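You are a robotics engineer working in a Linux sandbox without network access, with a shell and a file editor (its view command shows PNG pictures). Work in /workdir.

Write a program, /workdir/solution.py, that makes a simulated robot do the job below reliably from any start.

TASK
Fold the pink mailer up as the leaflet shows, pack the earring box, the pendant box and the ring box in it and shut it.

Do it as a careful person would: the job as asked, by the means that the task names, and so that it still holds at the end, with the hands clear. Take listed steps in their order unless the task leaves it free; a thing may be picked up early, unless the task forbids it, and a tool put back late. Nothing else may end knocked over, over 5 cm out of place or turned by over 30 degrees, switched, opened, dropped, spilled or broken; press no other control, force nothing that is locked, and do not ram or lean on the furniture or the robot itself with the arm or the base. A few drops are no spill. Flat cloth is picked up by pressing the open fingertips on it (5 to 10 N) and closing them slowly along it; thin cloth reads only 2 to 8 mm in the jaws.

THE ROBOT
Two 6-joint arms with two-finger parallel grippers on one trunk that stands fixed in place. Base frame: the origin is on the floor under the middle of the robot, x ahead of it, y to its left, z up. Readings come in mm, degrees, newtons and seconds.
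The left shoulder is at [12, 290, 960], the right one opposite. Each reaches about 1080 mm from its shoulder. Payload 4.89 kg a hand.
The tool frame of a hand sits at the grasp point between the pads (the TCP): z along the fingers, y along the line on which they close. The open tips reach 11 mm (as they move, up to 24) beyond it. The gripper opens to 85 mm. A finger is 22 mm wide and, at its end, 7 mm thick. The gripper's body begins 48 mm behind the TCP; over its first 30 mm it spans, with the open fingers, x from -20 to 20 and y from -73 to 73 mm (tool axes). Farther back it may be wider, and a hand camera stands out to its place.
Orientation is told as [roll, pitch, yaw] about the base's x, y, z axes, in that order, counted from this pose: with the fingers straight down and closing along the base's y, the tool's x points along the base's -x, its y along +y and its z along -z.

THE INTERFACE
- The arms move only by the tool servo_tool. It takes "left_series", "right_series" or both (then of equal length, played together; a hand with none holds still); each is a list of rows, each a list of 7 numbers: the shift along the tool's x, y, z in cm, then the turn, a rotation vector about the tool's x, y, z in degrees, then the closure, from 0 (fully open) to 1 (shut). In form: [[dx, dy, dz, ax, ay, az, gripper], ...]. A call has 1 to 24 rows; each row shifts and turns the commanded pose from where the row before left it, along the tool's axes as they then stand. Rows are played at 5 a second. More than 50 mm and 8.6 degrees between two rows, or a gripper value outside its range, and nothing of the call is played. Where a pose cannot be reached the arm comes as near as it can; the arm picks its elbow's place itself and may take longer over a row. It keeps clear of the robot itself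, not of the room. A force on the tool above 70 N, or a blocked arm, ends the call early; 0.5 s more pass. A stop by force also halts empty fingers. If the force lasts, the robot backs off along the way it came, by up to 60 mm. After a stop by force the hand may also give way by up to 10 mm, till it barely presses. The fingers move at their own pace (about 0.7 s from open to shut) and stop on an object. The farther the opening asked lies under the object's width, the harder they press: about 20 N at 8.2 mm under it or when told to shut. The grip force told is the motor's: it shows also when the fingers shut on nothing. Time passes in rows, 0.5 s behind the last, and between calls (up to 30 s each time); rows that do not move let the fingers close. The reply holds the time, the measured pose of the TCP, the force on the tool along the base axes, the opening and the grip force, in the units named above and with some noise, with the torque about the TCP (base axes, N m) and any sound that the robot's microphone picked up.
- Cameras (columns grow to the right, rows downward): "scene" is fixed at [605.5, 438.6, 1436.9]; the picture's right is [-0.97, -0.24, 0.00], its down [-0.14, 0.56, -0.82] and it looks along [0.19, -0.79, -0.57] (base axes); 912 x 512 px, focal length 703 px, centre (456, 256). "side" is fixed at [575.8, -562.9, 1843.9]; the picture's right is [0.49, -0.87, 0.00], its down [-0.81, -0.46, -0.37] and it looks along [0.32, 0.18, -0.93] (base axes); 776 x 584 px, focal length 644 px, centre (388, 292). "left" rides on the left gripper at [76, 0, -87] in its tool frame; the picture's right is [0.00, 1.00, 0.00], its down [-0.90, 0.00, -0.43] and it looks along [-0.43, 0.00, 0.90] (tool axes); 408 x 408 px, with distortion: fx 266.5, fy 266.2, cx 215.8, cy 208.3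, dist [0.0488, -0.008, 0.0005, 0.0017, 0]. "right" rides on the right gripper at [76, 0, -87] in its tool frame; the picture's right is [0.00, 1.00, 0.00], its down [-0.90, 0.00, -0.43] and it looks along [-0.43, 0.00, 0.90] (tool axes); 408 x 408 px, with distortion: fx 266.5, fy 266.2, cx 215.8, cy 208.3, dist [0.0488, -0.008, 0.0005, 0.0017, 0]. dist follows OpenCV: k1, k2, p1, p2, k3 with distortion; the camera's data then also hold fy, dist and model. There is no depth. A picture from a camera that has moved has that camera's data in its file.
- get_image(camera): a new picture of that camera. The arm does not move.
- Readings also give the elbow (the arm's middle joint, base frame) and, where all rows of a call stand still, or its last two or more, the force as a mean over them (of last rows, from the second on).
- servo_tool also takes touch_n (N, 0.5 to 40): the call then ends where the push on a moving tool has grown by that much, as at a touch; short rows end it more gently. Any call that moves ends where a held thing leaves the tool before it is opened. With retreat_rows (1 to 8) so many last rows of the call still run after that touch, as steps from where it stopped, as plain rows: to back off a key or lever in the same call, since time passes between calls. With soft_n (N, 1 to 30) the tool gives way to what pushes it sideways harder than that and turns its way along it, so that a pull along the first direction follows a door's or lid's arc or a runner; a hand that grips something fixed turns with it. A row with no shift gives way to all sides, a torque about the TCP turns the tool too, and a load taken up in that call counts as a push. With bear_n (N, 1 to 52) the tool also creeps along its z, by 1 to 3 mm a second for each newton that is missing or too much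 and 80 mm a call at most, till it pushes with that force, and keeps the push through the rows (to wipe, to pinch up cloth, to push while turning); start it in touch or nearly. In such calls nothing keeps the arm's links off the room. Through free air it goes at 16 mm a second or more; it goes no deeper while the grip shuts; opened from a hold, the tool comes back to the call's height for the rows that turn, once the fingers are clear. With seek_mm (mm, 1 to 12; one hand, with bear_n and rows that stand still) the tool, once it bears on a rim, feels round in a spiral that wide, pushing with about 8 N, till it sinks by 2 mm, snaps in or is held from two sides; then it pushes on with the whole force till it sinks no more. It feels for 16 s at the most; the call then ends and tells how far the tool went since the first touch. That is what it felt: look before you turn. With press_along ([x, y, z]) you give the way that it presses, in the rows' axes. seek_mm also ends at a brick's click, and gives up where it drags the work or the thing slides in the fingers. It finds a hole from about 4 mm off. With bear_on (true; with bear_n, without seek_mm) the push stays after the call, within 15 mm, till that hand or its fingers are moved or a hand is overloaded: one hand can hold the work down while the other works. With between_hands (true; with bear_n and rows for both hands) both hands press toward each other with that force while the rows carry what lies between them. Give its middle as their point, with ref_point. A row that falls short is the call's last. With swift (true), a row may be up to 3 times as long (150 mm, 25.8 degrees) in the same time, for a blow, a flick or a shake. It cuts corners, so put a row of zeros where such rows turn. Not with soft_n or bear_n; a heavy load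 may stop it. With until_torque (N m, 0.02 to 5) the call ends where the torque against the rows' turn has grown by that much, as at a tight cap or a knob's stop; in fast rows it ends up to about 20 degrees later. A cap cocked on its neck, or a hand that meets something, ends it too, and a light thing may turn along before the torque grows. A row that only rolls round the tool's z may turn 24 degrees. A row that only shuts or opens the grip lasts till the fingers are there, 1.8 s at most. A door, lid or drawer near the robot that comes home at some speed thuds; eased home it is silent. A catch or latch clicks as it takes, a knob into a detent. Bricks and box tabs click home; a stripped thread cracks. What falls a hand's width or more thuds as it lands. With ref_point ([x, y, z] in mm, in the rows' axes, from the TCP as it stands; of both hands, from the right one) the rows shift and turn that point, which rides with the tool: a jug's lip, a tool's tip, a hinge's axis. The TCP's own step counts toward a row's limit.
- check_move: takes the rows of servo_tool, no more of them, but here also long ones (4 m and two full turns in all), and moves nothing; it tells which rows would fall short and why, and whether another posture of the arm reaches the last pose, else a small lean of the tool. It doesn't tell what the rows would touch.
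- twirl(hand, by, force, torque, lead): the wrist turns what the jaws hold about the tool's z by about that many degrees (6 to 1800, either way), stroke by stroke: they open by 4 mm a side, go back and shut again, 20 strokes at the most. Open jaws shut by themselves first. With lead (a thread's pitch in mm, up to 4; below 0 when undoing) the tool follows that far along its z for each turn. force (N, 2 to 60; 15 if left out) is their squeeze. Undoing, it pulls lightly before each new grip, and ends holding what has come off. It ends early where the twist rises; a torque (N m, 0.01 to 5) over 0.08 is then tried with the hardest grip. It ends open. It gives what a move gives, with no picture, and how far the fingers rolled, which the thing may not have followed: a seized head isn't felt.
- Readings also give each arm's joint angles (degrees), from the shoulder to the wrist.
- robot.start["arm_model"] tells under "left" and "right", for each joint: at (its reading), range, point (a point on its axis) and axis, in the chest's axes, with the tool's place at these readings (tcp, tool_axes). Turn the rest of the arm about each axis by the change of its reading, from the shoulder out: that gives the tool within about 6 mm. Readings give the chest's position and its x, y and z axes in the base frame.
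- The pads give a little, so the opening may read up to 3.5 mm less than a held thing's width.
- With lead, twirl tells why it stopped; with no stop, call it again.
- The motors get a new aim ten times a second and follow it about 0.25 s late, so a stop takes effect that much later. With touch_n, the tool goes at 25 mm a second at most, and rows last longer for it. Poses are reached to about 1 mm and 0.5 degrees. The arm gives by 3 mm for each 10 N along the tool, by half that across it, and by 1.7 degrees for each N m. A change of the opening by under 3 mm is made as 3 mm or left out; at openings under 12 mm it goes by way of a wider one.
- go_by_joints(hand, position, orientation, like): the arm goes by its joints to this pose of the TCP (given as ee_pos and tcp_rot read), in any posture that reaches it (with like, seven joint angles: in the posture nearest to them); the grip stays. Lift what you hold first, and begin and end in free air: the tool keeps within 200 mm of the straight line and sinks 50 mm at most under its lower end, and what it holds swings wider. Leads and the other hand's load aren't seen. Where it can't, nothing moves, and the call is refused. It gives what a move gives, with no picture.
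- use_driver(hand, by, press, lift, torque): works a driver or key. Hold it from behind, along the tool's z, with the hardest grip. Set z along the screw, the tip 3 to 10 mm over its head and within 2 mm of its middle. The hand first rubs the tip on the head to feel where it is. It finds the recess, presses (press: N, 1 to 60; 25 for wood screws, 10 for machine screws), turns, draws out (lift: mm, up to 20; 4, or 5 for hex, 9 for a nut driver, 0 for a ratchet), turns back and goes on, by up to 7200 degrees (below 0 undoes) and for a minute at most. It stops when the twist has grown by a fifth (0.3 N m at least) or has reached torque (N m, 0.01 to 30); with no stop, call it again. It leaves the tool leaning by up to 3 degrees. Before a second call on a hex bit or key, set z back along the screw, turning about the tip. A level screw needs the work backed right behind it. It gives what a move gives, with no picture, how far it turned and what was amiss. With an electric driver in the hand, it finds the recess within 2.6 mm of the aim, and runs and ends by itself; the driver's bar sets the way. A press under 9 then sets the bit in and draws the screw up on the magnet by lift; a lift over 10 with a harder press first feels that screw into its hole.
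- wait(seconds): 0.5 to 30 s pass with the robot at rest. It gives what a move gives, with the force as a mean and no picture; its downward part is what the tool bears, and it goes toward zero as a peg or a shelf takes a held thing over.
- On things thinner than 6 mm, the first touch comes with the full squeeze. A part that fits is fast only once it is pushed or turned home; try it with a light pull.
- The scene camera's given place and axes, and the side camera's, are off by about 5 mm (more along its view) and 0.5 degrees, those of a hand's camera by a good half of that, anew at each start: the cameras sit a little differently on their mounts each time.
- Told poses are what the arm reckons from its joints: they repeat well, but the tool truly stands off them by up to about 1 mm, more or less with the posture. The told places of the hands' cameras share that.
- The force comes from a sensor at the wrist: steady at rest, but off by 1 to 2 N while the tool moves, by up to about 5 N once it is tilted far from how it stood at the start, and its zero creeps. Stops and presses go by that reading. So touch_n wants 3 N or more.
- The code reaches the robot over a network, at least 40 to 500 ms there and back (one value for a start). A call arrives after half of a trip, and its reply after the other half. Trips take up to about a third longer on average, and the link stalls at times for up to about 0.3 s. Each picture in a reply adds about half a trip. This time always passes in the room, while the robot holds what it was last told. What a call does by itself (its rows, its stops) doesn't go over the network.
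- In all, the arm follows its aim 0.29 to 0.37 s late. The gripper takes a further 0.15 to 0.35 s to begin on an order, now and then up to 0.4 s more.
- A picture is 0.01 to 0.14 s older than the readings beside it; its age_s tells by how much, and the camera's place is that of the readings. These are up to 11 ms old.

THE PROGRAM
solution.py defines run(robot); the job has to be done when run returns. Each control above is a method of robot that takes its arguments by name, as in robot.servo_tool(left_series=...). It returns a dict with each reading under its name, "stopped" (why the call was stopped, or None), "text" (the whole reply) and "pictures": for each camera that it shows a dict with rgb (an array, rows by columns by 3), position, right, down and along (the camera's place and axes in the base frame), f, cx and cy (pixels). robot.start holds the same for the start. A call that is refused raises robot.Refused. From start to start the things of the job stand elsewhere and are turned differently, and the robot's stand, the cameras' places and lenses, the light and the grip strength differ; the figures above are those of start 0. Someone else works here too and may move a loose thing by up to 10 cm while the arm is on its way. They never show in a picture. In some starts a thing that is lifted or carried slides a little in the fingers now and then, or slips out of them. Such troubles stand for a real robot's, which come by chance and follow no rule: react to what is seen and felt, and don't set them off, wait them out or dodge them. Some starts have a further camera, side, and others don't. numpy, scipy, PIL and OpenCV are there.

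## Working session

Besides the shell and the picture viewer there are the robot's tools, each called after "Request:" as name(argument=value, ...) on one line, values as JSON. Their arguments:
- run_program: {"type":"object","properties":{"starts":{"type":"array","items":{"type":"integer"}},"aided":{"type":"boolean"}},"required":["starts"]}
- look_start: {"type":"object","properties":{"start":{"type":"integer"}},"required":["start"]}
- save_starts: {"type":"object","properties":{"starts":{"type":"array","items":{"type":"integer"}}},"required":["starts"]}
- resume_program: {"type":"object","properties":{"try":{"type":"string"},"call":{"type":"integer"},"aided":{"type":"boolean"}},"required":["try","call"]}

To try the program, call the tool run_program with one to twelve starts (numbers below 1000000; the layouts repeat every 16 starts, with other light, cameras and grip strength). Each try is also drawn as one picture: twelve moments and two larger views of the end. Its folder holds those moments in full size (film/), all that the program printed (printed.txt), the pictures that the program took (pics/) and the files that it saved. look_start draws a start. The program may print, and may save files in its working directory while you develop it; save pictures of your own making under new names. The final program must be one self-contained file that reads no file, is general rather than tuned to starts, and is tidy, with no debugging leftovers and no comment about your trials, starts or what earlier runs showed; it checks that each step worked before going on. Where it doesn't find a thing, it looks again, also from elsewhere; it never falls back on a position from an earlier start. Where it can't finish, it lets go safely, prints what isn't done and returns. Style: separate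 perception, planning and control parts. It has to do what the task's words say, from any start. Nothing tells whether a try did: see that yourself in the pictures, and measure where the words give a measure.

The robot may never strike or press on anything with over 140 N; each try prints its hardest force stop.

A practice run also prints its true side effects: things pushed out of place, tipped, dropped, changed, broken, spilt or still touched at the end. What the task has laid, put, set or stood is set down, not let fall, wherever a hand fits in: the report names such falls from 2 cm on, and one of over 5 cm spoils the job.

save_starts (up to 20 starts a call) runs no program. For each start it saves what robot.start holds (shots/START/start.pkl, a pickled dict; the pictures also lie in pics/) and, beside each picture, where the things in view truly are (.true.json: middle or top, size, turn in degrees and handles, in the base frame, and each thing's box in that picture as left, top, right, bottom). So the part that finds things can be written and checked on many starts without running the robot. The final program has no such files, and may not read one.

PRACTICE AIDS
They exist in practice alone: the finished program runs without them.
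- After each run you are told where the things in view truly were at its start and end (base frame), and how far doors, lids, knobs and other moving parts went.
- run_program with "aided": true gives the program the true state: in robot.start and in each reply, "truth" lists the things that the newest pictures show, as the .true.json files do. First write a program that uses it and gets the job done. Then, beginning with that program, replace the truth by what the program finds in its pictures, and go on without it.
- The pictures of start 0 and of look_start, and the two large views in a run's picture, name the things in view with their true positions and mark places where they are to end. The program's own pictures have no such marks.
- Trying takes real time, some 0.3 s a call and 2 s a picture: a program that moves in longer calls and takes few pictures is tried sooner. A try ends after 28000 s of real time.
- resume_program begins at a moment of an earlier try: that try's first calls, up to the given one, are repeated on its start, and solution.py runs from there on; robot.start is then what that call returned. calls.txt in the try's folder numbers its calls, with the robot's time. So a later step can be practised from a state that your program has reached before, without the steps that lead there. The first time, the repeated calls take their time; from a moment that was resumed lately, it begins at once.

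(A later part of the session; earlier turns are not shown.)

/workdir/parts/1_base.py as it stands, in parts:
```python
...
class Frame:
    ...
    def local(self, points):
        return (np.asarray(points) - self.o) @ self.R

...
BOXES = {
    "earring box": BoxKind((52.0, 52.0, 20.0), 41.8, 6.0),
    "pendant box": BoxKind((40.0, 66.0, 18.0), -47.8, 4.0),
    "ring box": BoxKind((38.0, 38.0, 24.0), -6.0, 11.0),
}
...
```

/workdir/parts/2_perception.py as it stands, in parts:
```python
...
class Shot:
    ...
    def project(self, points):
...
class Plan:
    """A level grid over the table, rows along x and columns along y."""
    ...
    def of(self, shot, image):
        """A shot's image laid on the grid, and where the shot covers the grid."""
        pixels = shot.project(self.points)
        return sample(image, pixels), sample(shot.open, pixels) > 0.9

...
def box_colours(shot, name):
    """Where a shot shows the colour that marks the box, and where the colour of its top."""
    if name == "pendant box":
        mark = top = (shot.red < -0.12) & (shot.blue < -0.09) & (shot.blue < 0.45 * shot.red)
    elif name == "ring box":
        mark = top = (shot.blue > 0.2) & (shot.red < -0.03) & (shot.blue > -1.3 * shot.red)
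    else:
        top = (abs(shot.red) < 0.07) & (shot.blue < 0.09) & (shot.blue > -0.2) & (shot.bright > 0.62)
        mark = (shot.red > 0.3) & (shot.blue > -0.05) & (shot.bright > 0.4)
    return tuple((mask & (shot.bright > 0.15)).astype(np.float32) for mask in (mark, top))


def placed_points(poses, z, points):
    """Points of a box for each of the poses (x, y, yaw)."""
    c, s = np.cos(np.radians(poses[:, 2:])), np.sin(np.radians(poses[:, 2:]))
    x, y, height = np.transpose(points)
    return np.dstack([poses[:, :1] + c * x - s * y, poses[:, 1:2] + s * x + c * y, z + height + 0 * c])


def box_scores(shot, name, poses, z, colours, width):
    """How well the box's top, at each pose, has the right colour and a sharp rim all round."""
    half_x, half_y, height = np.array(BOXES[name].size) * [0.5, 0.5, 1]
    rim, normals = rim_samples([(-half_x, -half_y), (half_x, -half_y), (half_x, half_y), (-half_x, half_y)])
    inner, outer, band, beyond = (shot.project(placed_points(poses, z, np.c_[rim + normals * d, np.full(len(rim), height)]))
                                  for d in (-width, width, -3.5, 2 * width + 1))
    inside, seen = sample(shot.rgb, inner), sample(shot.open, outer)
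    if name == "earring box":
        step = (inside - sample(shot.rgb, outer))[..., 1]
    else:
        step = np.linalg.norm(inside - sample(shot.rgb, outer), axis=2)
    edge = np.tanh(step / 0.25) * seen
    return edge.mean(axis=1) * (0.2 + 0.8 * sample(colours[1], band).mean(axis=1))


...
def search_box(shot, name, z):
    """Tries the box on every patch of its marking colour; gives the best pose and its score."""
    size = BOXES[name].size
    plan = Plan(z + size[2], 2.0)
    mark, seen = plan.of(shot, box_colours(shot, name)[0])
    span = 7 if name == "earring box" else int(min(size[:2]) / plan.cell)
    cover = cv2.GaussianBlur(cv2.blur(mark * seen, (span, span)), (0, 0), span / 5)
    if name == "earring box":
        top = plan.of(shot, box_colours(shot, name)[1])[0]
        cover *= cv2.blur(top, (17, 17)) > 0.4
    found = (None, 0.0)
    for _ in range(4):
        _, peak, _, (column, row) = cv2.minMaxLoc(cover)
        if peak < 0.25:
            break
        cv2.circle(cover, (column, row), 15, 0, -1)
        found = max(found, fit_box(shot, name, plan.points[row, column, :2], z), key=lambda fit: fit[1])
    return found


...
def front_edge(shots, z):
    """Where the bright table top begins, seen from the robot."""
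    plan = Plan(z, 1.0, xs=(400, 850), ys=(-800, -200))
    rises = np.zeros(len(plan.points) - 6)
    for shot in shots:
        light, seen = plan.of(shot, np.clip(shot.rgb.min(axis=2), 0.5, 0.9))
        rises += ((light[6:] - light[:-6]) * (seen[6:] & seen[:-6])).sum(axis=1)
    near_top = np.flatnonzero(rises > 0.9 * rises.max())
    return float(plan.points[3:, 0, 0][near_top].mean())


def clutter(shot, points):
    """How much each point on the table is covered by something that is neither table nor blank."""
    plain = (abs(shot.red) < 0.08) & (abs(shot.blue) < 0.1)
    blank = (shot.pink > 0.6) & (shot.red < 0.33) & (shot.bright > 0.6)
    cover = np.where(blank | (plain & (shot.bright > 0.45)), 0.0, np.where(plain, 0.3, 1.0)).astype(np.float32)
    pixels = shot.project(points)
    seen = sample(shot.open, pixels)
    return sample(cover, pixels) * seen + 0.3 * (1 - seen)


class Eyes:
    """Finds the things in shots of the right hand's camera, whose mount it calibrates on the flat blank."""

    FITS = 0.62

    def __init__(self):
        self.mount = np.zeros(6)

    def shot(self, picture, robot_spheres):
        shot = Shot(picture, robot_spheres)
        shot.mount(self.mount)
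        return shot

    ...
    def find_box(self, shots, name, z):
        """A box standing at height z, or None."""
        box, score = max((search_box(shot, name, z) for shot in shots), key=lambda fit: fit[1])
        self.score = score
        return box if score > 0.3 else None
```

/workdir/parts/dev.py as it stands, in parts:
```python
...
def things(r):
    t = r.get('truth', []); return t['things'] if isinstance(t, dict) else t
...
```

```bash
cd /workdir && sed -n 72,102p parts/2_perception.py; cat parts/3_control.py parts/4_planning.py
```

```text
    def __init__(self, z, cell, xs=(420, 1240), ys=(-1000, 150)):
        self.cell, self.origin = cell, np.array([xs[0], ys[0]], float)
        x, y = np.meshgrid(np.arange(*xs, cell), np.arange(*ys, cell), indexing="ij")
        self.points = np.dstack([x, y, np.full(x.shape, z)]).astype(float)

    def of(self, shot, image):
        """A shot's image laid on the grid, and where the shot covers the grid."""
        pixels = shot.project(self.points)
        return sample(image, pixels), sample(shot.open, pixels) > 0.9

    def at(self, image, points):
        return sample(image, ((np.asarray(points)[..., :2] - self.origin) / self.cell)[..., ::-1])


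# ---- the mailer

def rim_samples(outline):
    """Points along an outline, and the outward direction at each."""
    corners = np.array(outline, float)
    after = np.roll(corners, -1, axis=0)
    sense = np.sign((corners[:, 0] * after[:, 1] - corners[:, 1] * after[:, 0]).sum())
    points, normals = [], []
    for a, b in zip(corners, after):
        count = max(1, round(np.linalg.norm(b - a) / 4))
        points += [a + (b - a) * (i + 0.5) / count for i in range(count)]
        normals += [sense * unit([b[1] - a[1], a[0] - b[0]])] * count
    return np.array(points), np.array(normals)


RIMS = {name: rim_samples(panel.outline) for name, panel in PANELS.items()}
# =============================================================================
# Control
# =============================================================================

ROWS_PER_CALL = 24
COMPLIANCE = np.array([0.15, 0.15, 0.3])  # mm per newton along the tool's axes
FINGERS_DOWN = np.diag([-1.0, 1.0, -1.0])


class Slipped(Trouble):
    """What the hand held has left it."""


class Link:
    """The robot, with its latest readings."""

    def __init__(self, robot):
        self.robot = robot
        self.readings = robot.start
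        self.sounds = []

    def servo(self, side, rows, **options):
        try:
            self.readings = self.robot.servo_tool(**{f"{side}_series": rows}, **options)
        except self.robot.Refused as refusal:
            raise Trouble(f"a move was refused: {refusal}")
        self.sounds.append(str(self.readings.get("heard") or ""))
        return self.readings

    def picture(self, camera):
        return self.robot.get_image(camera=camera)["pictures"][camera]


def rows_between(start, poses, step, turn_step):
    """The poses, with more put in so that no row is longer than the steps."""
    fine = []
    for pose in poses:
        shift, spin = pose.p - start.p, rotation_vector(start.R.T @ pose.R)
        count = max(1, math.ceil(max(np.linalg.norm(shift) / step, np.linalg.norm(spin) / turn_step) - 1e-6))
        fine += [Pose(start.p + shift * i / count, start.R @ rotation_matrix(spin * i / count), pose.w)
                 for i in range(1, count + 1)]
        start = pose
    return fine


def servo_row(a, b):
    closure = min(1.0, max(0.0, 1 - b.w / FULL_OPENING))
    return [float(v) for v in (*(a.R.T @ (b.p - a.p) / 10), *rotation_vector(a.R.T @ b.R), closure)]


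class Hand:
    """Moves one hand through poses of the base frame."""

    def __init__(self, link, side):
        self.link, self.side = link, side
        self.arm = Arm(link.robot.start, side)
        self.other = None
        self.aim = self.pose()
        self.tare = self.force()
        self.kept_height = None

    def reading(self, name):
        return np.array(self.link.readings[f"{self.side}_{name}"], float)

    def opening(self):
        return float(self.reading("opening"))

    def force(self):
        return self.reading("contact_force")

    def joints(self):
        return self.reading("joint angles")[self.arm.moving]

    def pose(self):
        R = Rotation.from_euler("xyz", self.reading("tcp_rot"), degrees=True).as_matrix() @ FINGERS_DOWN
        return Pose(self.reading("ee_pos"), R, min(self.opening(), FULL_OPENING))

    def spheres(self):
        return np.vstack([hand_spheres(self.pose()), self.arm.spheres(self.joints())])

    def resync(self):
        """Takes the robot's aim from the measured pose and the load that deflects it."""
        p, R, _ = self.pose()
        load = self.force() - self.tare
        if np.linalg.norm(load) > 2:
            p = p - R @ (COMPLIANCE * (R.T @ load))
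        self.aim = Pose(p, R, self.aim.w)

    def check(self, poses):
        """Refuses a way that is out of reach or that meets the other arm."""
        others, joints = self.other.spheres(), self.joints()
        before = sphere_gap(self.spheres(), others)
        for pose in poses:
            joints = self.arm.inverse(pose, joints)
            if joints is None:
                raise Trouble(f"the {self.side} hand cannot reach {pose.p.round()}")
            if sphere_gap(np.vstack([hand_spheres(pose), self.arm.spheres(joints)]), others) < min(0, before - 2):
                raise Trouble(f"the {self.side} hand would meet the other arm at {pose.p.round()}")

    def follow(self, poses, step=40.0, turn_step=8.0, holding=False, **options):
        """Goes through the poses; tells whether a touch ended the move."""
        todo = rows_between(self.aim, poses, step, turn_step)
        self.check(todo)
        while todo:
            part, todo = todo[:ROWS_PER_CALL], todo[ROWS_PER_CALL:]
            rows = [servo_row(a, b) for a, b in zip([self.aim] + part, part)]
            reply = self.link.servo(self.side, rows, **options)
            self.aim = part[-1]
            if not reply["stopped"]:
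                continue
            self.resync()
            self.other.restore()
            reason = str(reply["stopped"])
            if "as much as was asked" in reason:
                return True
            if "left the tool" not in reason:
                raise Trouble(f"the {self.side} hand was stopped: {reason}")
            if holding:
                raise Slipped(f"the {self.side} hand lost its hold")
            row = re.search(r"stopped in row (\d+)", reply["text"])
            todo = rows_between(self.aim, part[int(row.group(1)) - 1 if row else -1:] + todo, step, turn_step)
        return False

    def go(self, pose, **options):
        return self.follow([pose], **options)

    def shift(self, shift, **options):
        return self.go(shifted(self.aim, shift), **options)

    def grip(self, w):
        self.go(self.aim._replace(w=w))
        return self.opening()

    def travel(self, pose, height):
        """Goes to a pose in free air, crossing at or above a height, and comes to rest."""
        start, goal = self.aim, self.arm.track([pose])
        if goal is None:
            raise Trouble(f"the {self.side} hand cannot reach {pose.p.round()}")
        a, b = (p + UP * max(0.0, height - p[2]) for p in (start.p, pose.p))
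        joints, goal = self.joints(), goal[0]
        count = int(abs(goal - joints)[3:].max() / 40) + 1
        way = [start._replace(p=a)] if a[2] > start.p[2] else []
        way += [Pose(a + (b - a) * i / count, self.arm.forward(joints + (goal - joints) * i / count)[1], pose.w)
                for i in range(1, count)]
        self.follow(way + [pose._replace(p=b), pose, pose])
        self.tare = self.force()
        self.resync()

    def feel_down(self, pose, above=5.0, below=8.0, force=4.0):
        """Comes down on a surface expected at the pose; gives how much higher it lay, or None."""
        if self.go(shifted(pose, UP * above), touch_n=4 * force) or \
                self.go(shifted(pose, -UP * below), touch_n=force):
            return self.aim.p[2] - pose.p[2]
        return None

    def bear_down(self, force):
        """Presses straight down and keeps pressing while the other hand works."""
        down = [float(v) for v in self.aim.R.T @ -UP]
        self.follow([self.aim] * 4, bear_n=force, bear_on=True, press_along=down)
        self.resync()

    def keep_height(self, height):
        """Holds the TCP at a measured height against a springy load."""
        self.kept_height = None
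        for _ in range(5):
            error = height - self.pose().p[2]
            if abs(error) < 0.5:
                break
            self.follow([shifted(self.aim, UP * error)] * 2)
        self.kept_height = height

    def restore(self):
        """A stop of either hand takes the preload off both; this puts it back."""
        if self.kept_height is not None:
            self.resync()
            self.keep_height(self.kept_height)

    def lift_off(self, shift):
        """Ends a press and moves clear."""
        self.kept_height = None
        self.resync()
        self.shift(shift)
        self.tare = self.force()
        self.resync()

    def best_roll(self, poses):
        """The poses, or the same with the tool rolled half a turn, whichever suits the wrist."""
        choices = []
        for option in (poses, [pose._replace(R=pose.R @ turn(UP, 180)) for pose in poses]):
            course = self.arm.track(option)
            if course is not None:
                choices.append((abs(course[:, -1]).max(), option))
        if not choices:
            raise Trouble(f"the {self.side} hand cannot follow the way from {poses[0].p.round()}")
        return min(choices, key=lambda choice: choice[0])[1]


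# =============================================================================
# Planning
# =============================================================================

# A crease is pushed on from below, `along` its hinge and `radius` from it, round to `overfold`,
# by fingers that lean toward `azimuth`; it then springs back to about `rest`.
Crease = namedtuple("Crease", "name along radius overfold azimuth rest")
# Where the mailer lies for a step: `inset` from the table's front edge, the base's y, and its yaw.
Station = namedtuple("Station", "inset y yaw")
# Where on the mailer the left hand pins it down, and how that hand stands.
Pin = namedtuple("Pin", "x y azimuth camera_below")

CREASING = (
    (Station(88, -295, 180), Pin(-45, -30, -70, True),
     (Crease("right front ear", -70, 33, 170, -10, 90), Crease("right back ear", 70, 33, 170, 15, 90),
      Crease("right outer wall", 0, 85, 93, 0, 40))),
    (Station(198, -350, 90), Pin(45, 115, -70, True),
     (Crease("flap", -25, 31, 135, 10, 70),)),
    (Station(56, -385, 25), Pin(30, 30, -75, True),
     (Crease("left front ear", -70, 33, 170, 42, 90), Crease("left back ear", 70, 33, 170, 10, 90),
      Crease("left outer wall", 0, 85, 95, 25, 40))),
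)
ASSEMBLY = Station(50, -335, -90)
TURNING_SPOT = Station(130, -410, None)
# end of the mailer: pin, the fingers' lean at the start and the end of the swing, angle at rest
WALL_RAISING = {1: (Pin(-20, -20, -50, True), -33, 45, 40), -1: (Pin(-5, 20, -90, False), -48, 38, 45)}
WALL_TOP = 51.5
PACKING_LEAN = 27.0
PACKING_Y = 2.0


def station_frame(table, station):
    return Frame(table.edge + station.inset, station.y, table.z, station.yaw)


def view(target, distance, azimuth=0.0, tilt=0.0, camera_below=True):
    """A pose from which the hand's camera sees the target clear of the fingers."""
    R = leaning(azimuth, tilt, camera_below)
    return Pose(np.asarray(target) - R[:, 2] * distance, R, FULL_OPENING)


def tip_against(point, normal, R):
    """The shut fingers, with their foremost corner along the normal on the plane through the point."""
    corners = np.array([[x, y, tip_reach(0)] for x in (-PAD_HALF_WIDTH, PAD_HALF_WIDTH)
                        for y in (-PAD_THICKNESS, PAD_THICKNESS)]) @ R.T
    depth = corners @ normal
    weights = np.exp((depth - depth.max()) / 2)
    corner = weights @ corners / weights.sum()
    return Pose(point - corner - normal * (depth.max() - corner @ normal), R, 0.0)


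def blank_route(start, goal, table, most_turn=180.0):
    """Frames that take the blank from start toward goal; wide turns are made where there is room."""
    change = wrap(goal.yaw - start.yaw)
    keys = [start]
    if abs(change) > 20:
        spot = np.array([table.edge + TURNING_SPOT.inset, TURNING_SPOT.y, table.z])
        made = float(np.clip(change, -most_turn, most_turn))
        for yaw in start.yaw + np.linspace(0, made, int(abs(made) / 10) + 2):
            keys.append(Frame(*(spot - turn(UP, yaw) @ [*BLANK_MIDDLE, 0]), yaw))
    if abs(change) <= most_turn:
        keys.append(Frame(*goal.o, start.yaw + change))
    return keys


def slide_ways(route, table):
    """Ways of the open fingertips, pressed on either side wall, that drag the flat blank along the route.

    The card lags behind the fingers, so they go and turn a little further.
    """
    ways = []
    for x in (-126, 126):
        start = route[0]
        way = [Pose(start(x, 0) + 1.05 * (frame(x, 0) - start(x, 0)) + UP * (THICKNESS + tip_reach(FULL_OPENING)),
                    tool_axes(-UP, turn(UP, 1.25 * (frame.yaw - start.yaw)) @ start.ex), FULL_OPENING)
               for frame in route]
        room = min(pose.p[0] - 50 * abs(pose.R[0, 1]) for pose in way) - table.edge
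        ways.append((room, way))
    return [way for room, way in sorted(ways, key=lambda option: -option[0]) if room > 15]


def carry_way(card, route):
    """The way of fingers that pinch the upright right back ear and take the blank along the route."""
    x, y, _ = card.frame.local(card.point("right back ear", 103, 70))
    return [Pose(frame(x, y, 36), tool_axes(-UP, frame.ey), 0.0) for frame in route]


def pin_pose(card, pin):
    return tip_against(card.frame(pin.x, pin.y, THICKNESS), -UP, leaning(pin.azimuth, 35, pin.camera_below))


def crease_way(card, crease):
    """Approach, push and retreat of the shut fingers that fold an overhanging panel up and over."""
    _, hinge, outward, _ = PANELS[crease.name]
    spot = np.array(hinge) + np.array(outward) * crease.radius + np.abs(outward[::-1]) * crease.along
    R = leaning(crease.azimuth, 45)

    def pushing(angle, gap=0.0):
        folded = card.folded({crease.name: angle})
        return tip_against(folded.point(crease.name, *spot, -gap), folded.placed(crease.name)[0][:, 2], R)

    under = pushing(0, 22.5)
    beside = shifted(under, card.frame.vector(*outward) * 45)
    most = crease.overfold
    push = [pushing(angle) for angle in np.linspace(0, most, int(most / 12) + 2)]
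    retreat = [pushing(angle, (most - angle) * 0.1) for angle in np.linspace(most, most / 2, 5)[1:]]
    retreat.append(shifted(pushing(most / 2, 24), -25 * R[:, 2]))
    return [shifted(beside, UP * 90), beside, under], push + push[-1:] * 2, retreat


def wall_way(card, s):
    """The way of fingers that pinch a right ear and swing its wall up."""
    _, first_lean, last_lean, _ = WALL_RAISING[s]
    wall, ear, upright = f"{ENDS[s]} wall", f"right {ENDS[s]} ear", 93.0
    way = []
    for angle in np.linspace(card.angle(wall), upright, 14):
        lean = first_lean + (last_lean - first_lean) * angle / upright
        fingers = card.frame.vector(0, s * sind(lean), -cosd(lean))
        spot = card.folded({wall: angle, ear: 90}).point(ear, 115.5, s * 81)
        way.append(Pose(spot - 7 * fingers, tool_axes(fingers, card.frame.ey), 0.0))
    return way


def ear_clamp(frame, back, front, press=0.0):
    """Fingertips on both right ears' edges, with the back and front wall at these angles."""
    corners = np.array([(3.5, 44.5), (30, 44.5), (46, 19.5), (46, 0)])
    rim = np.vstack([np.linspace(a, b, 60) for a, b in zip(corners, corners[1:])])

    def swung(points, angle):
        along, out = np.transpose(points)
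        return 49 + along * cosd(angle) - out * sind(angle), HINGE_Z + along * sind(angle) + out * cosd(angle)

    def height(angle, pad):
        y, z = swung(rim, angle)
        return z[(y >= pad) & (y <= pad + PAD_THICKNESS)].max()

    y_back, y_front = swung((34.3, 37.8), back)[0], swung((34.3, 37.8), front)[0]
    w, middle = float(np.clip(y_back + y_front - PAD_THICKNESS, 14, FULL_OPENING)), (y_back - y_front) / 2
    z = min(height(back, w / 2 + middle), height(front, w / 2 - middle))
    return Pose(frame(80.5, middle, z - press + tip_reach(w)), tool_axes(-UP, frame.ex), w)


def side_pose(frame, k, inward, height, tilt, w, y=5.0, lean=25.0):
    """Fingers astride a side wall, told by the outer pad's tip from the wall's foot."""
    across = -k * frame.ex * cosd(tilt) + UP * sind(tilt)
    fingers = (-k * frame.ex * sind(tilt) - UP * cosd(tilt)) * cosd(lean) + frame.ey * sind(lean)
    tip = frame(k * (83 - inward), y, HINGE_Z + height)
    return Pose(tip + across * w / 2 - fingers * tip_reach(w), tool_axes(fingers, -frame.ey), w)


def roll_way(frame, k):
    """One finger stands the outer wall up while the other turns the inner wall over and down."""
    steps = ((-104, 16, 45, 40), (-75, 38, 45, 40), (-45, 48, 45, 40), (-20, 45, 45, 40), (-3, 40, 45, 40),
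             (-2, 39, 22, 40), (-2, 38, 0, 40), (-2, 27, 0, 36), (-2, 11, 0, 27))
    return [side_pose(frame, k, *step) for step in steps]


def wall_top_pose(frame, k):
    return tip_against(frame(k * 77, 0, WALL_TOP), -UP, side_pose(frame, k, 0, 0, 0, 0, lean=20).R)


def wing_pose(frame, k, angle):
    """Shut fingers from the side, on the back of a wing of the upright lid."""
    R = tool_axes(-UP * cosd(65) - k * frame.ex * sind(65), UP)
    along, normal = frame.vector(k * cosd(angle), -sind(angle)), frame.vector(-k * sind(angle), -cosd(angle))
    spot = frame(k * 72.3, 50.5, 101.5) + along * 29 - normal * HINGE_Z
    p = tip_against(spot, normal, R).p
    return Pose(np.r_[p[:2], spot[2] - tip_reach(0) * R[2, 2]], R, 0.0)


def lid_pose(frame, lid, flap, lean, w=None, reach=20.0):
    """One fingertip on the lid and one on the flap, or, with an opening given, on the lid alone."""
    ridge = np.array([50.5 - 94.5 * sind(lid), 49.5 + 94.5 * cosd(lid)])
    down_lid, fingers = np.array([sind(lid), -cosd(lid)]), np.array([sind(lean), -cosd(lean)])
    across = np.array([cosd(lean), sind(lean)])
    on_lid = ridge + HINGE_Z * np.array([cosd(lid), sind(lid)])
    if w is None:
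        both = lid + flap
        on_flap = ridge + reach * np.array([-sind(both), cosd(both)]) + HINGE_Z * np.array([cosd(both), sind(both)])
        on_lid = on_lid + down_lid * ((on_flap - on_lid) @ fingers) / (down_lid @ fingers)
        w = float((on_lid - on_flap) @ across)
    else:
        on_lid = on_lid + down_lid * reach
    p = on_lid - across * w / 2 - fingers * tip_reach(w)
    return Pose(frame(0, *p), tool_axes(frame.vector(0, *fingers), frame.ex), w)


def box_grip(box, kind, lean, height, spare, quarter=0):
    """Fingers round a box, leaning toward its Y (turned by quarters), their lowest corner at a height."""
    frame = Frame(*box.o, box.yaw + 90 * quarter)
    w = kind.size[quarter % 2] + spare
    R = tool_axes(frame.vector(0, sind(lean), -cosd(lean)), -frame.ey)
    tip = frame(0, 0.25 * (kind.size[2] - height) * sind(lean), height + PAD_HALF_WIDTH * sind(lean))
    return Pose(tip - R[:, 2] * tip_reach(kind.size[quarter % 2]), R, min(w, FULL_OPENING))


def rolled_about(pose, pivot, axis, angle):
    R = turn(axis, angle)
    return Pose(pivot + R @ (pose.p - pivot), R @ pose.R, pose.w)


def nudge_pose(frame, kind, x, y, k):
    """Shut fingers at the upper rim of a box whose middle is at (x, y), on the side away from k."""
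    R = tool_axes(frame.vector(0, sind(PACKING_LEAN), -cosd(PACKING_LEAN)), -frame.ey)
    corner = frame(x - k * (kind.size[0] / 2 + PAD_THICKNESS), y - 2, THICKNESS + kind.size[2] - 4.5)
    return Pose(corner - R @ [PAD_HALF_WIDTH, 0, tip_reach(0)], R, 0.0)
```

```bash
cd /workdir && cat parts/5_job.py parts/dev.py pt.py show.py
```

```text
# =============================================================================
# The job
# =============================================================================

TRIES = 4
LOW, HIGH = 130.0, 250.0  # travelling heights over the table, without and with the lid up


class Job:
    """The steps of the job, each one checked before the next."""

    def __init__(self, robot):
        self.link = Link(robot)
        self.left, self.right = Hand(self.link, "left"), Hand(self.link, "right")
        self.left.other, self.right.other = self.right, self.left
        self.eyes = Eyes()
        self.table = None
        self.card = None
        self.boxes = {}
        self.clear = LOW

    def steps(self):
        return (("finding the things", self.survey),
                ("clearing the boxes away", self.park_boxes),
                ("creasing the right side", lambda: self.crease(*CREASING[0])),
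                ("creasing the tuck flap", lambda: self.crease(*CREASING[1])),
                ("creasing the left side", lambda: self.crease(*CREASING[2])),
                ("raising the back and front wall", self.raise_walls),
                ("rolling the side walls over", self.roll_sides),
                ("folding the wings", self.fold_wings),
                ("packing the boxes", self.pack_boxes),
                ("shutting the lid", self.shut_lid))

    # ---- getting about and looking

    def height(self):
        return self.table.z + self.clear

    def travel(self, hand, pose):
        hand.travel(pose, self.height())

    def park_left(self):
        self.left.travel(Pose(np.array([520.0, 220.0, 1000.0]), leaning(-70, 0), 0.0), self.height() if self.table else 0)

    def stand_aside(self):
        """Puts the right hand where it leaves room for the left and sees the mailer."""
        self.travel(self.right, view(self.card.frame(*BLANK_MIDDLE), 300, 55, 32))

    def shoot(self, pose=None):
        if pose is not None:
            self.right.travel(pose, self.height() if self.table else 0)
        return self.eyes.shot(self.link.picture("right"), self.right.pose(), self.left.spheres())

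    def look_at_card(self, expected=None, free=(), aside=False):
        card = expected or self.card
        if aside:
            self.stand_aside()
        shot = self.shoot(None if aside else view(card.frame(0, 20), 290))
        self.card = self.eyes.fit_card([shot], card, free)

    def look_at_box(self, name):
        box = self.boxes[name]
        self.boxes[name] = self.eyes.fit_box([self.shoot(view(box.o, 150, 0, 15))], name, box)
        return self.boxes[name]

    def survey(self):
        self.park_left()
        shots = [self.shoot(view((800, y, 740), 330, 0, 15)) for y in (-650, -400, -180)]
        self.table, self.card, self.boxes = self.eyes.survey(shots)

    # ---- the small boxes

    def park_boxes(self):
        spots = [(45, -800), (135, -790), (45, -890)]
        for name, (inset, y) in zip(sorted(BOXES, key=lambda n: self.boxes[n].o[1]), spots):
            self.move_box(name, Frame(self.table.edge + inset, y, self.table.z, -90))

    def move_box(self, name, goal):
        kind, box, hand = BOXES[name], self.look_at_box(name), self.right
        quarter = min(range(4), key=lambda q: abs(wrap(box.yaw + 90 * q - 180, 180)) + 0.1 * abs(wrap(box.yaw + 90 * q + 90)))
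        turns = (0, 180) if kind.size[0] != kind.size[1] else (0, 90, 180, 270)
        goal = Frame(*goal.o, min((goal.yaw + t for t in turns), key=lambda yaw: abs(wrap(yaw - box.yaw))))
        grip, drop = hand.best_roll([box_grip(b, kind, 0, 4, 16, quarter) for b in (box, goal)])
        self.travel(hand, shifted(grip, UP * 50))
        hand.go(grip, touch_n=10)
        hand.grip(0)
        hand.follow([shifted(grip, UP * 32, 0), shifted(drop, UP * 32, 0), shifted(drop, UP * 5, 0)], step=25, holding=True)
        hand.go(shifted(drop, -UP * 4, 0), touch_n=3, holding=True)
        hand.grip(grip.w)
        hand.lift_off(UP * 50)
        self.boxes[name] = goal

    # ---- moving and holding the blank

    def slide(self, goal):
        """Drags the flat blank toward the goal with the open fingertips."""
        hand = self.right
        route = blank_route(self.card.frame, goal, self.table, most_turn=95)
        way = hand.best_roll(slide_ways(route, self.table)[0])
        self.travel(hand, shifted(way[0], UP * 25))
        found = hand.feel_down(way[0])
        if found is not None and abs(found) < 6:
            hand.follow([shifted(pose, UP * (found - 6)) for pose in way], step=8, turn_step=4)
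        hand.lift_off(UP * 40)
        return route[-1]

    def carry(self, goal):
        """Takes the blank to the goal by an upright ear."""
        hand = self.right
        way = hand.best_roll(carry_way(self.card, blank_route(self.card.frame, goal, self.table)))
        self.travel(hand, shifted(way[0], UP * 50, 40))
        hand.go(way[0]._replace(w=40))
        if hand.grip(0) > 1:
            hand.follow(way, step=15, turn_step=5, holding=True)
        hand.grip(34)
        hand.lift_off(UP * 60)
        return goal

    def bring_to(self, station):
        goal = station_frame(self.table, station)
        for _ in range(3 * TRIES):
            if self.card.frame.near(goal, 6, 3):
                return
            mover = self.carry if self.card.angle("right back ear") > 70 else self.slide
            self.look_at_card(self.card.moved(mover(goal)))
        raise Trouble("the mailer could not be brought into place")

    def pin(self, pin, above=40):
        """Pins the blank to the table with the left hand."""
        pose = pin_pose(self.card, pin)
        self.stand_aside()
        self.travel(self.left, shifted(pose, UP * above))
        found = self.left.feel_down(pose)
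        if found is None or abs(found) > 6:
            raise Trouble("the left hand did not find the blank")
        self.left.bear_down(30)

    def unpin(self):
        self.left.lift_off(UP * 110)
        self.park_left()

    # ---- folding

    def crease(self, station, pin, creases):
        self.look_at_card()
        self.bring_to(station)
        self.pin(pin)
        self.look_at_card(aside=True)
        for crease in creases:
            approach, push, retreat = crease_way(self.card, crease)
            self.right.travel(approach[0], 0)
            self.right.follow(approach[1:])
            self.right.follow(push, step=12)
            self.right.follow(retreat, step=15)
            self.card = self.card.folded({crease.name: crease.rest})
        self.stand_aside()
        self.unpin()
        self.look_at_card(free=[crease.name for crease in creases])

    def raise_walls(self):
        self.bring_to(ASSEMBLY)
        for s in (1, -1):
            hand, (pin, _, _, rest) = self.right, WALL_RAISING[s]
            self.pin(pin, above=90)
            self.look_at_card(aside=True)
            way = hand.best_roll(wall_way(self.card, s))
            self.travel(hand, shifted(way[0], UP * 50, 22))
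            hand.go(way[0]._replace(w=22))
            if hand.grip(0) < 1:
                raise Trouble("no ear")
            hand.follow(way[1:], holding=True)
            hand.grip(22)
            hand.lift_off(UP * 30 - 40 * hand.aim.R[:, 2])
            self.card = self.card.folded({f"{ENDS[s]} wall": rest})
            self.clear = HIGH
            self.stand_aside()
            self.left.lift_off(UP * 110)
        self.park_left()
        self.look_at_card(free=("back wall", "front wall"))

    def clamp_ears(self):
        """Stands the front and back wall up by pressing the right ears together, and holds them so."""
        hand, frame = self.right, self.card.frame
        first = ear_clamp(frame, 38, 45)
        self.travel(hand, shifted(first, UP * 30))
        if hand.feel_down(first, above=6, force=3) is None:
            raise Trouble("the fingers missed the ears")
        for angles in ((45, 48), (53, 53), (62, 62), (70, 70), (78, 78)):
            hand.follow([ear_clamp(frame, *angles, press=3)] * 2)
        last = hand.aim
        for z, w in ((61, 20), (58, 14), (55, 14), (53, 14)):
            hand.follow([Pose(np.r_[last.p[:2], frame.o[2] + z], last.R, w)] * 3)
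        hand.keep_height(frame.o[2] + 57.5)
        self.card = self.card.folded({"back wall": 86, "front wall": 86})

    def roll_side(self, hand, k):
        """Rolls a side wall over the ears and presses its tab into the floor."""
        frame = self.card.frame
        way = roll_way(frame, k)
        self.travel(hand, shifted(way[0], frame.vector(15 * k, 0, 110)))
        hand.follow([shifted(way[0], frame.vector(15 * k, 0)), way[0]])
        self.link.sounds.clear()
        hand.follow(way[1:], step=12, turn_step=5)
        hand.follow([side_pose(frame, k, -1.5, 13, 0, 14)] * 3)
        hand.follow([side_pose(frame, k, -1.5, 14.5, 0, 9.7)._replace(w=0)] * 4)
        hand.shift(-5 * UP)
        hand.follow([side_pose(frame, k, -3, 14, 0, 20)] * 2 + [side_pose(frame, k, -8, 60, 0, 26)])
        top = wall_top_pose(frame, k)
        hand.follow([shifted(top, 8.5 * UP)] * 4)
        hand.follow([shifted(top, -9.5 * UP)] * 2, step=3)
        hand.lift_off(UP * 20)
        print("click" in " ".join(self.link.sounds))
        self.card = self.card.folded({f"{SIDES[k]} {part}": 90 for part in ("outer wall", "wall top", "inner wall")})

    def hold_wall(self, hand, k):
        pose = side_pose(self.card.frame, k, -10, 25, 0, 26, y=-8)
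        hand.follow([shifted(pose, self.card.frame.vector(0, -12, 40))] * 2 + [pose])
        print(hand.grip(0))
        hand.shift(-2 * UP)

    def let_go_wall(self, hand, k):
        hand.follow([hand.aim._replace(w=26)] * 3)
        hand.lift_off(self.card.frame.vector(0, -20, 60))
        hand.shift(self.card.frame.vector(70 * k, -20, 40))

    def roll_sides(self):
        self.clamp_ears()
        frame = self.card.frame
        self.roll_side(self.left, -1)
        self.hold_wall(self.left, -1)
        self.right.lift_off(frame.vector(6, 0, 6))
        self.right.follow([shifted(self.right.aim, frame.vector(*way)) for way in ((0, 0, 20), (20, -25, 40), (20, -25, 100))])
        self.roll_side(self.right, 1)
        self.right.shift(frame.vector(40, -30, 60))
        self.card = self.card.folded({"back wall": 89, "front wall": 89})
        self.look_at_card(aside=True)

    def fold_wing(self, hand, k):
        frame = self.card.frame
        start = shifted(wing_pose(frame, k, 0), 10 * frame.ey)
        self.travel(hand, shifted(start, frame.vector(50 * k, 0, 40)))
        hand.follow([shifted(start, 40 * k * frame.ex), start])
        hand.follow([wing_pose(frame, k, angle) for angle in (*range(10, 181, 10), 185, 185, 185)], step=10)
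        hand.follow([wing_pose(frame, k, angle) for angle in range(150, 69, -20)], step=10)
        hand.shift(frame.vector(60 * k, 0, 30))
        self.card = self.card.folded({f"{SIDES[k]} wing": 90})

    def fold_wings(self):
        self.fold_wing(self.right, 1)
        self.stand_aside()
        self.let_go_wall(self.left, -1)
        self.look_at_card(aside=True, free=["right wing"])
        self.travel(self.right, shifted(side_pose(self.card.frame, 1, -10, 25, 0, 26, y=-8), self.card.frame.vector(0, -25, 70)))
        self.hold_wall(self.right, 1)
        self.fold_wing(self.left, -1)
        self.park_left()
        self.let_go_wall(self.right, 1)
        self.look_at_card(free=["left wing", "right wing", "lid"])

    # ---- packing and shutting

    def pack_box(self, name, x, roll, drop=0.0):
        kind, hand = BOXES[name], self.right
        self.look_at_card()
        box, frame = self.look_at_box(name), self.card.frame
        turns = (0, 180) if kind.size[0] != kind.size[1] else (0, 90, 180, 270)
        box = Frame(*box.o, min((box.yaw + t for t in turns), key=lambda yaw: abs(wrap(yaw - frame.yaw))))
        grip = box_grip(box, kind, PACKING_LEAN, kind.grip_height, 16)
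        hand.travel(shifted(grip, UP * 50), 0)
        hand.go(grip, touch_n=10)
        print(hand.grip(0))

        def at(x, y, z):
            return box_grip(Frame(*frame(x, y, z), frame.yaw), kind, PACKING_LEAN, kind.grip_height, 0)._replace(w=0)

        goal = rolled_about(at(x, PACKING_Y, THICKNESS + drop), frame(x - kind.size[0] / 2, 0, THICKNESS), frame.ey, -roll)
        hand.follow([shifted(grip, UP * 32, 0), at(170, -20, 32), at(150, -20, 60), at(x, -20, 60), at(x, -6, 58),
                     shifted(goal, frame.vector(0, -4, 35)), shifted(goal, UP * 26), shifted(goal, UP * 26)], step=20, holding=True)
        print(hand.go(shifted(goal, -UP * (0 if drop else 2)), touch_n=3, holding=True), hand.aim.p - goal.p)
        hand.follow([hand.aim._replace(w=kind.size[0] + 7)] * 4)
        hand.lift_off(frame.vector(0, -10, 55))
        hand.shift(frame.vector(0, -40, 40))
        self.boxes[name] = Frame(*frame(x, PACKING_Y, THICKNESS), frame.yaw)

    def look_inside(self, name):
        shot = self.shoot(view(self.card.frame(0, 0, 20), 170, 0, 15))
        self.card = self.eyes.fit_card([shot], self.card)
        self.boxes[name] = self.eyes.fit_box([shot], name, self.boxes[name])

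    def nudge_box(self, name):
        kind, hand = BOXES[name], self.right
        self.look_inside(name)
        frame = self.card.frame
        x, y, _ = frame.local(self.boxes[name].o)
        k = np.sign(kind.slot - x)
        start = shifted(nudge_pose(frame, kind, x, y, k), -4 * k * frame.ex)
        hand.travel(shifted(start, frame.vector(0, -20, 60)), 0)
        hand.go(shifted(start, UP * 12))
        print(hand.go(start, touch_n=3))
        hand.follow([nudge_pose(frame, kind, kind.slot, y, k)] * 2, step=3)
        hand.follow([shifted(hand.aim, frame.vector(*way)) for way in ((-3 * k, 0, 0), (-3 * k, -10, 50), (0, -50, 90))])
        self.look_inside(name)

    def pack_boxes(self):
        self.pack_box("earring box", 14, 0)
        self.nudge_box("earring box")
        self.pack_box("pendant box", -28, 0)
        self.nudge_box("pendant box")
        self.pack_box("ring box", BOXES["ring box"].slot, 0, drop=10.5)
        self.look_inside("ring box")

    def shut_lid(self):
        hand = self.right
        self.look_at_card(free=["lid", "flap"])
        frame = self.card.frame
        start = lid_pose(frame, 0, 72, -35)
        self.travel(hand, shifted(start, -35 * start.R[:, 2]))
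        hand.go(shifted(start, -4 * start.R[:, 2]))
        for step in ((0, 80, -35), (4, 90, -28), (8, 98, -18), (20, 104, -10), (35, 106, 0), (50, 106, 12), (62, 106, 22), (72, 106, 28), (78, 104, 30)):
            hand.follow([lid_pose(frame, *step)] * 2, step=8, turn_step=4)
            self.peek()
        for lid, lean in ((79, 20), (82, 0), (88, 0), (92, 0), (96, 0)):
            hand.follow([lid_pose(frame, lid, 90, lean, 48, 25)] * 2, step=8, turn_step=4)
            self.peek()
        hand.lift_off(UP * 80)
        self.look_at_card(self.card.folded({"lid": 90}), free=["lid"])


def run(robot):
    job = Job(robot)
    for name, step in job.steps():
        step()


# ---------------------------------------------------------------- development only
import pickle, os, sys, traceback, time
np.set_printoptions(suppress=True, precision=1, linewidth=160)
CALLS = [0]; TRUTH = {}; REC = []
def short(n): return ''.join(w[0] for w in n.split()) if ' ' in n else n
def things(r):
    t = r.get('truth', []); return t['things'] if isinstance(t, dict) else t
def true_card(T, prev=None):
    m = T['pink mailer']; A = dict(prev.angles) if prev else {}
    fr = Frame(m['centre'][0], m['centre'][1], 740, m['yaw'])
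    for k, x in T.items():
        if 'now' in x and k.startswith('pink mailer '):
            A[k[12:].replace('lid wing', 'wing').replace('tuck ', '')] = x['now']
    for k, x in T.items():
        if k.endswith(' ear') and k.startswith('pink mailer'):
            w = k.split()[3] + ' wall'; sg = 1 if 'back' in k else -1; a = np.array(x['axis']) * (1 if 'left' in k else -1) * sg
            if 'pink mailer ' + w not in T: A[w] = math.degrees(math.atan2(a[2], sg * a @ fr.ey))
    return Card(fr, A)
def describe(T):
    if 'pink mailer' not in T: return ''
    c = true_card(T); m = T['pink mailer']
    s = f"{c.frame.o[:2]} {m['yaw']} t{m['tilt']} " + ' '.join(f'{short(k)}={v:.0f}' for k, v in sorted(c.angles.items()) if abs(v) > 1.5 and not (QUIET and abs(v - 90) < 2.5 and 'wing' not in k and k != 'lid'))
    for n in BOXES:
        if n in T and np.abs(c.frame.local(T[n]['centre'])[:2]).max() < 110: s += f" | {n[:4]} {c.frame.local(T[n]['centre'])} {wrap(T[n]['yaw'] - m['yaw'], 90):.0f} t{T[n]['tilt']}"
    return s
class Counting:
    def __init__(s, r): s.r = r; s.start = r.start; s.Refused = r.Refused
    def servo_tool(s, **k):
        CALLS[0] += 1; r = s.r.servo_tool(**k); h = 'left' if 'left_series' in k else 'right'; f = np.array(r[h + '_contact_force'])
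        if VERBOSE or (r['stopped'] and 'as much' not in str(r['stopped']) and 'left the' not in str(r['stopped'])) or r.get('heard') or np.linalg.norm(f) > 40:
            print(' ', CALLS[0], h[0], np.array(r[h + '_ee_pos']), 'F', f, 'o', r[h + '_opening'], str(r['stopped'] or '')[:70], r.get('heard') or '')
        return r
    def get_image(s, **k):
        CALLS[0] += 1; r = s.r.get_image(**k); s.truth = {x['name']: x for x in things(r)}; TRUTH.clear(); TRUTH.update(s.truth); return r
class TruthEyes(Eyes):
    def shot(s, pic, pose, others):
        REC.append(dict(pic=pic, pose=tuple(pose), others=others, truth=dict(TRUTH), call=CALLS[0], line=[f.name for f in traceback.extract_stack()[-5:-1]]))
        return dict(TRUTH)
    def survey(s, shots):
        T = {}
        for x in shots: T.update(x)
        return Table(740., EDGE), true_card(T), {n: Frame(*T[n]['centre'][:2], 740, T[n]['yaw']) for n in BOXES}
    def fit_card(s, shots, guess, free=()):
        REC[-1].update(guess=(guess.frame.o, guess.frame.yaw, guess.angles), free=free)
        print(CALLS[0], 'card', describe(shots[0])); c = true_card(shots[0], guess)
        return Card(c.frame, {**guess.angles, **{k: c.angle(k) for k in free}})
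    def fit_box(s, shots, name, guess):
        x = shots[0][name]; REC[-1].update(box=name); return Frame(*x['centre'][:2], x['foot_top_z'][0], x['yaw'])
def peek(s):
    s.link.picture(PEEK); print(CALLS[0], 'peek', describe(TRUTH), 'F', s.right.force(), s.right.opening())
Job.peek = peek
def run(robot):
    global EDGE
    robot = Counting(robot); first = 0
    if RESUME:
        st = pickle.load(open(RESUME, 'rb')); robot.start = {**st['start'], **robot.start}
    job = Job(robot)
    if AIDED: job.eyes = TruthEyes()
    if RESUME:
        first, CALLS[0], EDGE = st['i'], st['calls'], st['edge']; job.table = st['table'] and Table(*st['table']); job.clear = st['clear']
        job.card = st['card'] and Card(Frame(*st['card'][0], st['card'][1]), st['card'][2]); job.boxes = {n: Frame(*o, y) for n, (o, y) in st['boxes'].items()}
        job.eyes.__dict__.update(st['eyes'])
        for h, a in zip((job.left, job.right), st['aims']): h.aim = Pose(*a)
    else:
        T = {x['name']: x for x in things(robot.start)}; EDGE = round((T['cleaner bottle']['centre'][0] - 105) / 50) * 50 if 'cleaner bottle' in T else 600
    try:
        for i, (name, step) in enumerate(job.steps()):
            if i < first: continue
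            if i > LAST: break
            c = job.card
            pickle.dump(dict(i=i, calls=CALLS[0], edge=EDGE, table=job.table and tuple(job.table), clear=job.clear, card=c and (c.frame.o, c.frame.yaw, c.angles), eyes=job.eyes.__dict__,
                             boxes={n: (b.o, b.yaw) for n, b in job.boxes.items()}, aims=[tuple(h.aim) for h in (job.left, job.right)], start={k: v for k, v in robot.start.items() if k not in ('pictures', 'truth')}), open(f'state{i}.pkl', 'wb'))
            print('==', i, name, 'call', CALLS[0]); step()
    except Exception:
        print(CALLS[0], traceback.format_exc()[-900:])
    pickle.dump(REC, open('rec.pkl', 'wb'))
import glob,json,pickle,numpy as np,cv2,time,sys
src=''.join(open(f).read() for f in sorted(glob.glob('/workdir/parts/[0-9]_*.py'))); exec(compile(src,'sol','exec'))
np.set_printoptions(suppress=True,precision=2,linewidth=170)
def truth(s,cam='*'):
    T={}
    for f in glob.glob(f'/workdir/shots/{s}/pics/000_{cam}.true.json'):
        t=json.load(open(f))
        for x in (t['things'] if isinstance(t,dict) else t): T[x['name']]=x
    return T
def start_shot(s,cam):
    st=pickle.load(open(f'/workdir/shots/{s}/start.pkl','rb')); sp=[]
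    for h in('left','right'):
        R=Rotation.from_euler('xyz',st[h+'_tcp_rot'],degrees=True).as_matrix()@FINGERS_DOWN; sp.append(hand_spheres(Pose(np.array(st[h+'_ee_pos']),R,85.)))
    return Shot(st['pictures'][cam],np.vstack(sp))
def draw(shot,card=None,boxes={},k=1.5,text=''):
    im=cv2.resize(np.clip(shot.rgb*210*(.55+.45*shot.open[...,None]),0,255).astype(np.uint8)[...,::-1],None,fx=k,fy=k,interpolation=cv2.INTER_CUBIC).copy()
    if card:
        p,o,px,n=outline_points(card,shot); d,c=pink_edges(shot,px,n,3)
        for q,dd,cc in zip(px,d,c): cv2.circle(im,tuple(np.round(((q+.5)*k-.5)*16).astype(int)),16,(0,160,0) if abs(dd)<1.3 and cc>.3 else (0,0,255),-1,cv2.LINE_AA,4)
    for n,b in boxes.items():
        if b is None: continue
        s=BOXES[n].size; P=shot.project(np.array([b(x*s[0]/2,y*s[1]/2,s[2]) for x,y in((1,1),(1,-1),(-1,-1),(-1,1))]))
        cv2.polylines(im,[np.round(((P+.5)*k-.5)*16).astype(np.int32)],True,(255,0,255),1,cv2.LINE_AA,4)
    cv2.putText(im,text,(4,16),0,.5,(0,255,255),1); return im
def sheet(ims,n=3):
    ims=ims+[np.zeros_like(ims[0])]*(-len(ims)%n); cv2.imwrite('/workdir/pics/a.png',np.vstack([np.hstack(ims[i:i+n]) for i in range(0,len(ims),n)]))
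import cv2,glob,sys,numpy as np
from geo import *
# show.py run  cam:idx ... ; fixed cameras are cropped round the point given by env or default
run=glob.glob(f'runs/{sys.argv[1]}*')[0]; ims=[]; import os
P=np.array(eval(os.environ.get('P','[705,-335,790]')),float); W=float(os.environ.get('W',360)); S=int(os.environ.get('S',480))
for a in sys.argv[2:]:
    cam,i=a.split(':'); f=sorted(glob.glob(f'{run}/pics/*_{cam}.png'),key=lambda x:int(os.path.basename(x).split('_')[0]))[int(i)]; c=loadpic(f); im=c['rgb'][...,::-1]
    if cam in('side','scene'):
        u,v=proj(c,P); r=W/2*c['f']/((P-c['position'])@c['along']); k=S/2/r
        im=cv2.warpAffine(im,np.array([[k,0,S/2-k*u],[0,k,S/2-k*v]]),(S,S),flags=cv2.INTER_CUBIC)
    else: im=cv2.resize(im,(S,S),interpolation=cv2.INTER_CUBIC)
    cv2.putText(im,os.path.basename(f)[:-4],(4,16),0,.5,(0,255,255),1); ims.append(im)
n=int(os.environ.get('N',3)); n=min(n,len(ims)); ims+=[np.zeros_like(ims[0])]*(-len(ims)%n)
cv2.imwrite('pics/a.png',np.vstack([np.hstack(ims[i:i+n]) for i in range(0,len(ims),n)]))
```

View /workdir/start0/pics/000_side.png

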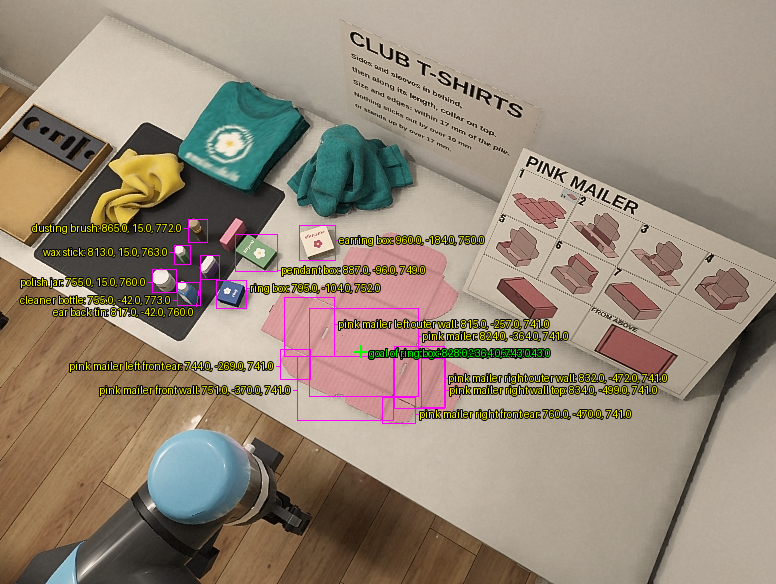

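```bash
cd /workdir && python3 - <<'EOF'
import re
p='parts/2_perception.py'; s=open(p).read()
s=s.replace('''        mark = (shot.red > 0.3) & (shot.blue > -0.05) & (shot.bright > 0.4)
''','''        mark = (shot.red > 0.15) & (shot.blue > -0.07) & (shot.bright > 0.4)
''')
s=s.replace('''    inner, outer, band, beyond = (shot.project(placed_points(poses, z, np.c_[rim + normals * d, np.full(len(rim), height)]))
                                  for d in (-width, width, -3.5, 2 * width + 1))
''','''    inner, outer, band = (shot.project(placed_points(poses, z, np.c_[rim + normals * d, np.full(len(rim), height)]))
                          for d in (-width, width, -3.5))
''')
s=s.replace('''        top = plan.of(shot, box_colours(shot, name)[1])[0]
        cover *= cv2.blur(top, (17, 17)) > 0.4
''','''        top = plan.of(shot, box_colours(shot, name)[1])[0]
        around = (cv2.blur(top, (19, 19)) * 19 ** 2 - cv2.blur(top, (11, 11)) * 11 ** 2) / (19 ** 2 - 11 ** 2)
        cover *= around > 0.6
''')
s=s.replace("if peak < 0.25:","if peak < 0.2:")
a=s.index('def clutter'); b=s.index('class Eyes')
s=s[:a]+'''def clutter_map(shot, boxes, name):
    """A plan round the named box, and how much each of its cells is taken by other things."""
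    x, y, z = boxes[name].o
    plan = Plan(z, 2.0, xs=(x - 200, x + 200), ys=(y - 200, y + 200))
    plain = (abs(shot.red) < 0.08) & (abs(shot.blue) < 0.1)
    blank = (shot.pink > 0.6) & (shot.red < 0.33) & (shot.bright > 0.6)
    taken = np.where(blank | (plain & (shot.bright > 0.45)), 0.0, np.where(plain, 0.3, 1.0))
    taken, seen = plan.of(shot, taken.astype(np.float32))
    taken[~seen] = 0.3

    def under(points, which):
        return (abs(boxes[which].local(points)[..., :2]) < np.array(BOXES[which].size[:2]) / 2 + 2).all(axis=2)

    lifted = plan.points + (shot.place - plan.points) * BOXES[name].size[2] / (shot.place[2] - z)
    taken[under(lifted, name) | under(plan.points, name)] = 0.0
    for other in boxes.keys() - {name}:
        taken[under(plan.points, other)] = 1.0
    return plan, taken


'''+s[b:]
s=s.replace("return box if score > 0.3 else None","return box if score > 0.45 else None")
s=s.replace("return float(plan.points[3:, 0, 0][near_top].mean())","return float(plan.points[3:, 0, 0][near_top].mean())")
open(p,'w').write(s)
EOF
cat t.py | head -50
```

```text
from pt import *
ims=[]; t0=time.time(); R={n:[] for n in BOXES}; ed=[]
for s in range(56):
    T=truth(s)
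    for cam in('right','left'):
        sh=start_shot(s,cam); B={}; bad=[]
        if cam=='right': ed.append(round(front_edge([sh],740))-(650 if s%16 in(0,3,7,11,12) else 600))
        for n in BOXES:
            x=T[n]; c=np.array([*x['centre'][:2],760]); vis=sample(sh.open,sh.project(c+np.array([[0,0,0],[25,25,0],[-25,25,0],[25,-25,0],[-25,-25,0]]))).min()>.9
            b,sc=search_box(sh,n,740); B[n]=b; e=999 if b is None else np.linalg.norm(b.o[:2]-c[:2]); ey=0 if b is None else wrap(b.yaw-x['yaw'],180 if 'pend' in n else 90)
            R[n].append((vis,e,ey,sc,s))
            if (vis and (e>14 or sc<.45 or abs(ey)>5)) or (e>14 and sc>.4): bad.append(f'{n[:3]} {e:.0f} {ey:.0f} {sc:.2f}')
        if bad: ims.append(draw(sh,None,B,1,f'{s} '+','.join(bad)))
print(ed)
for n,v in R.items():
    v=np.array(v); ok=v[:,1]<14; print(n,'visible',int(v[:,0].sum()),'hit',np.sort(v[ok&(v[:,0]>0),3])[:8],'missed',int(((v[:,0]>0)&~ok).sum()),'false',np.sort(v[~ok,3])[::-1][:8],'yaw sd',v[ok&(v[:,0]>0),2].std())
print(len(ims),time.time()-t0); sheet(ims[:9],3)
```

```bash
cd /workdir && cp t.py boxtest.py && python3 boxtest.py
```

```text
[-6, -9, -6, -2, -4, -5, -6, -5, -8, -4, -8, -6, -7, -4, -3, -6, -10, -4, -6, -4, -9, -6, -10, -8, -6, -8, -1, -12, -5, -4, -4, -8, -3, -3, -12, -8, -2, -7, -4, -7, -6, -3, -6, -1, -4, -7, -4, -10, -8, -10, -5, -2, -7, -9, -2, -4]
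earring box visible 22 hit [0.46 0.53 0.54 0.62 0.63 0.64 0.65 0.66] missed 0 false [0.3  0.29 0.28 0.28 0.25 0.25 0.25 0.24] yaw sd 0.5066703820365445
pendant box visible 9 hit [0.57 0.64 0.76 0.78 0.78 0.79 0.8  0.85] missed 0 false [0.4  0.4  0.35 0.29 0.28 0.25 0.22 0.22] yaw sd 0.5773502691896257
ring box visible 7 hit [0.81 0.9  0.9  0.9  0.91 0.92 0.93] missed 0 false [0.5  0.36 0.32 0.32 0.31 0.3  0.23 0.2 ] yaw sd 1.0690449676496976
1 30.55190896987915
```

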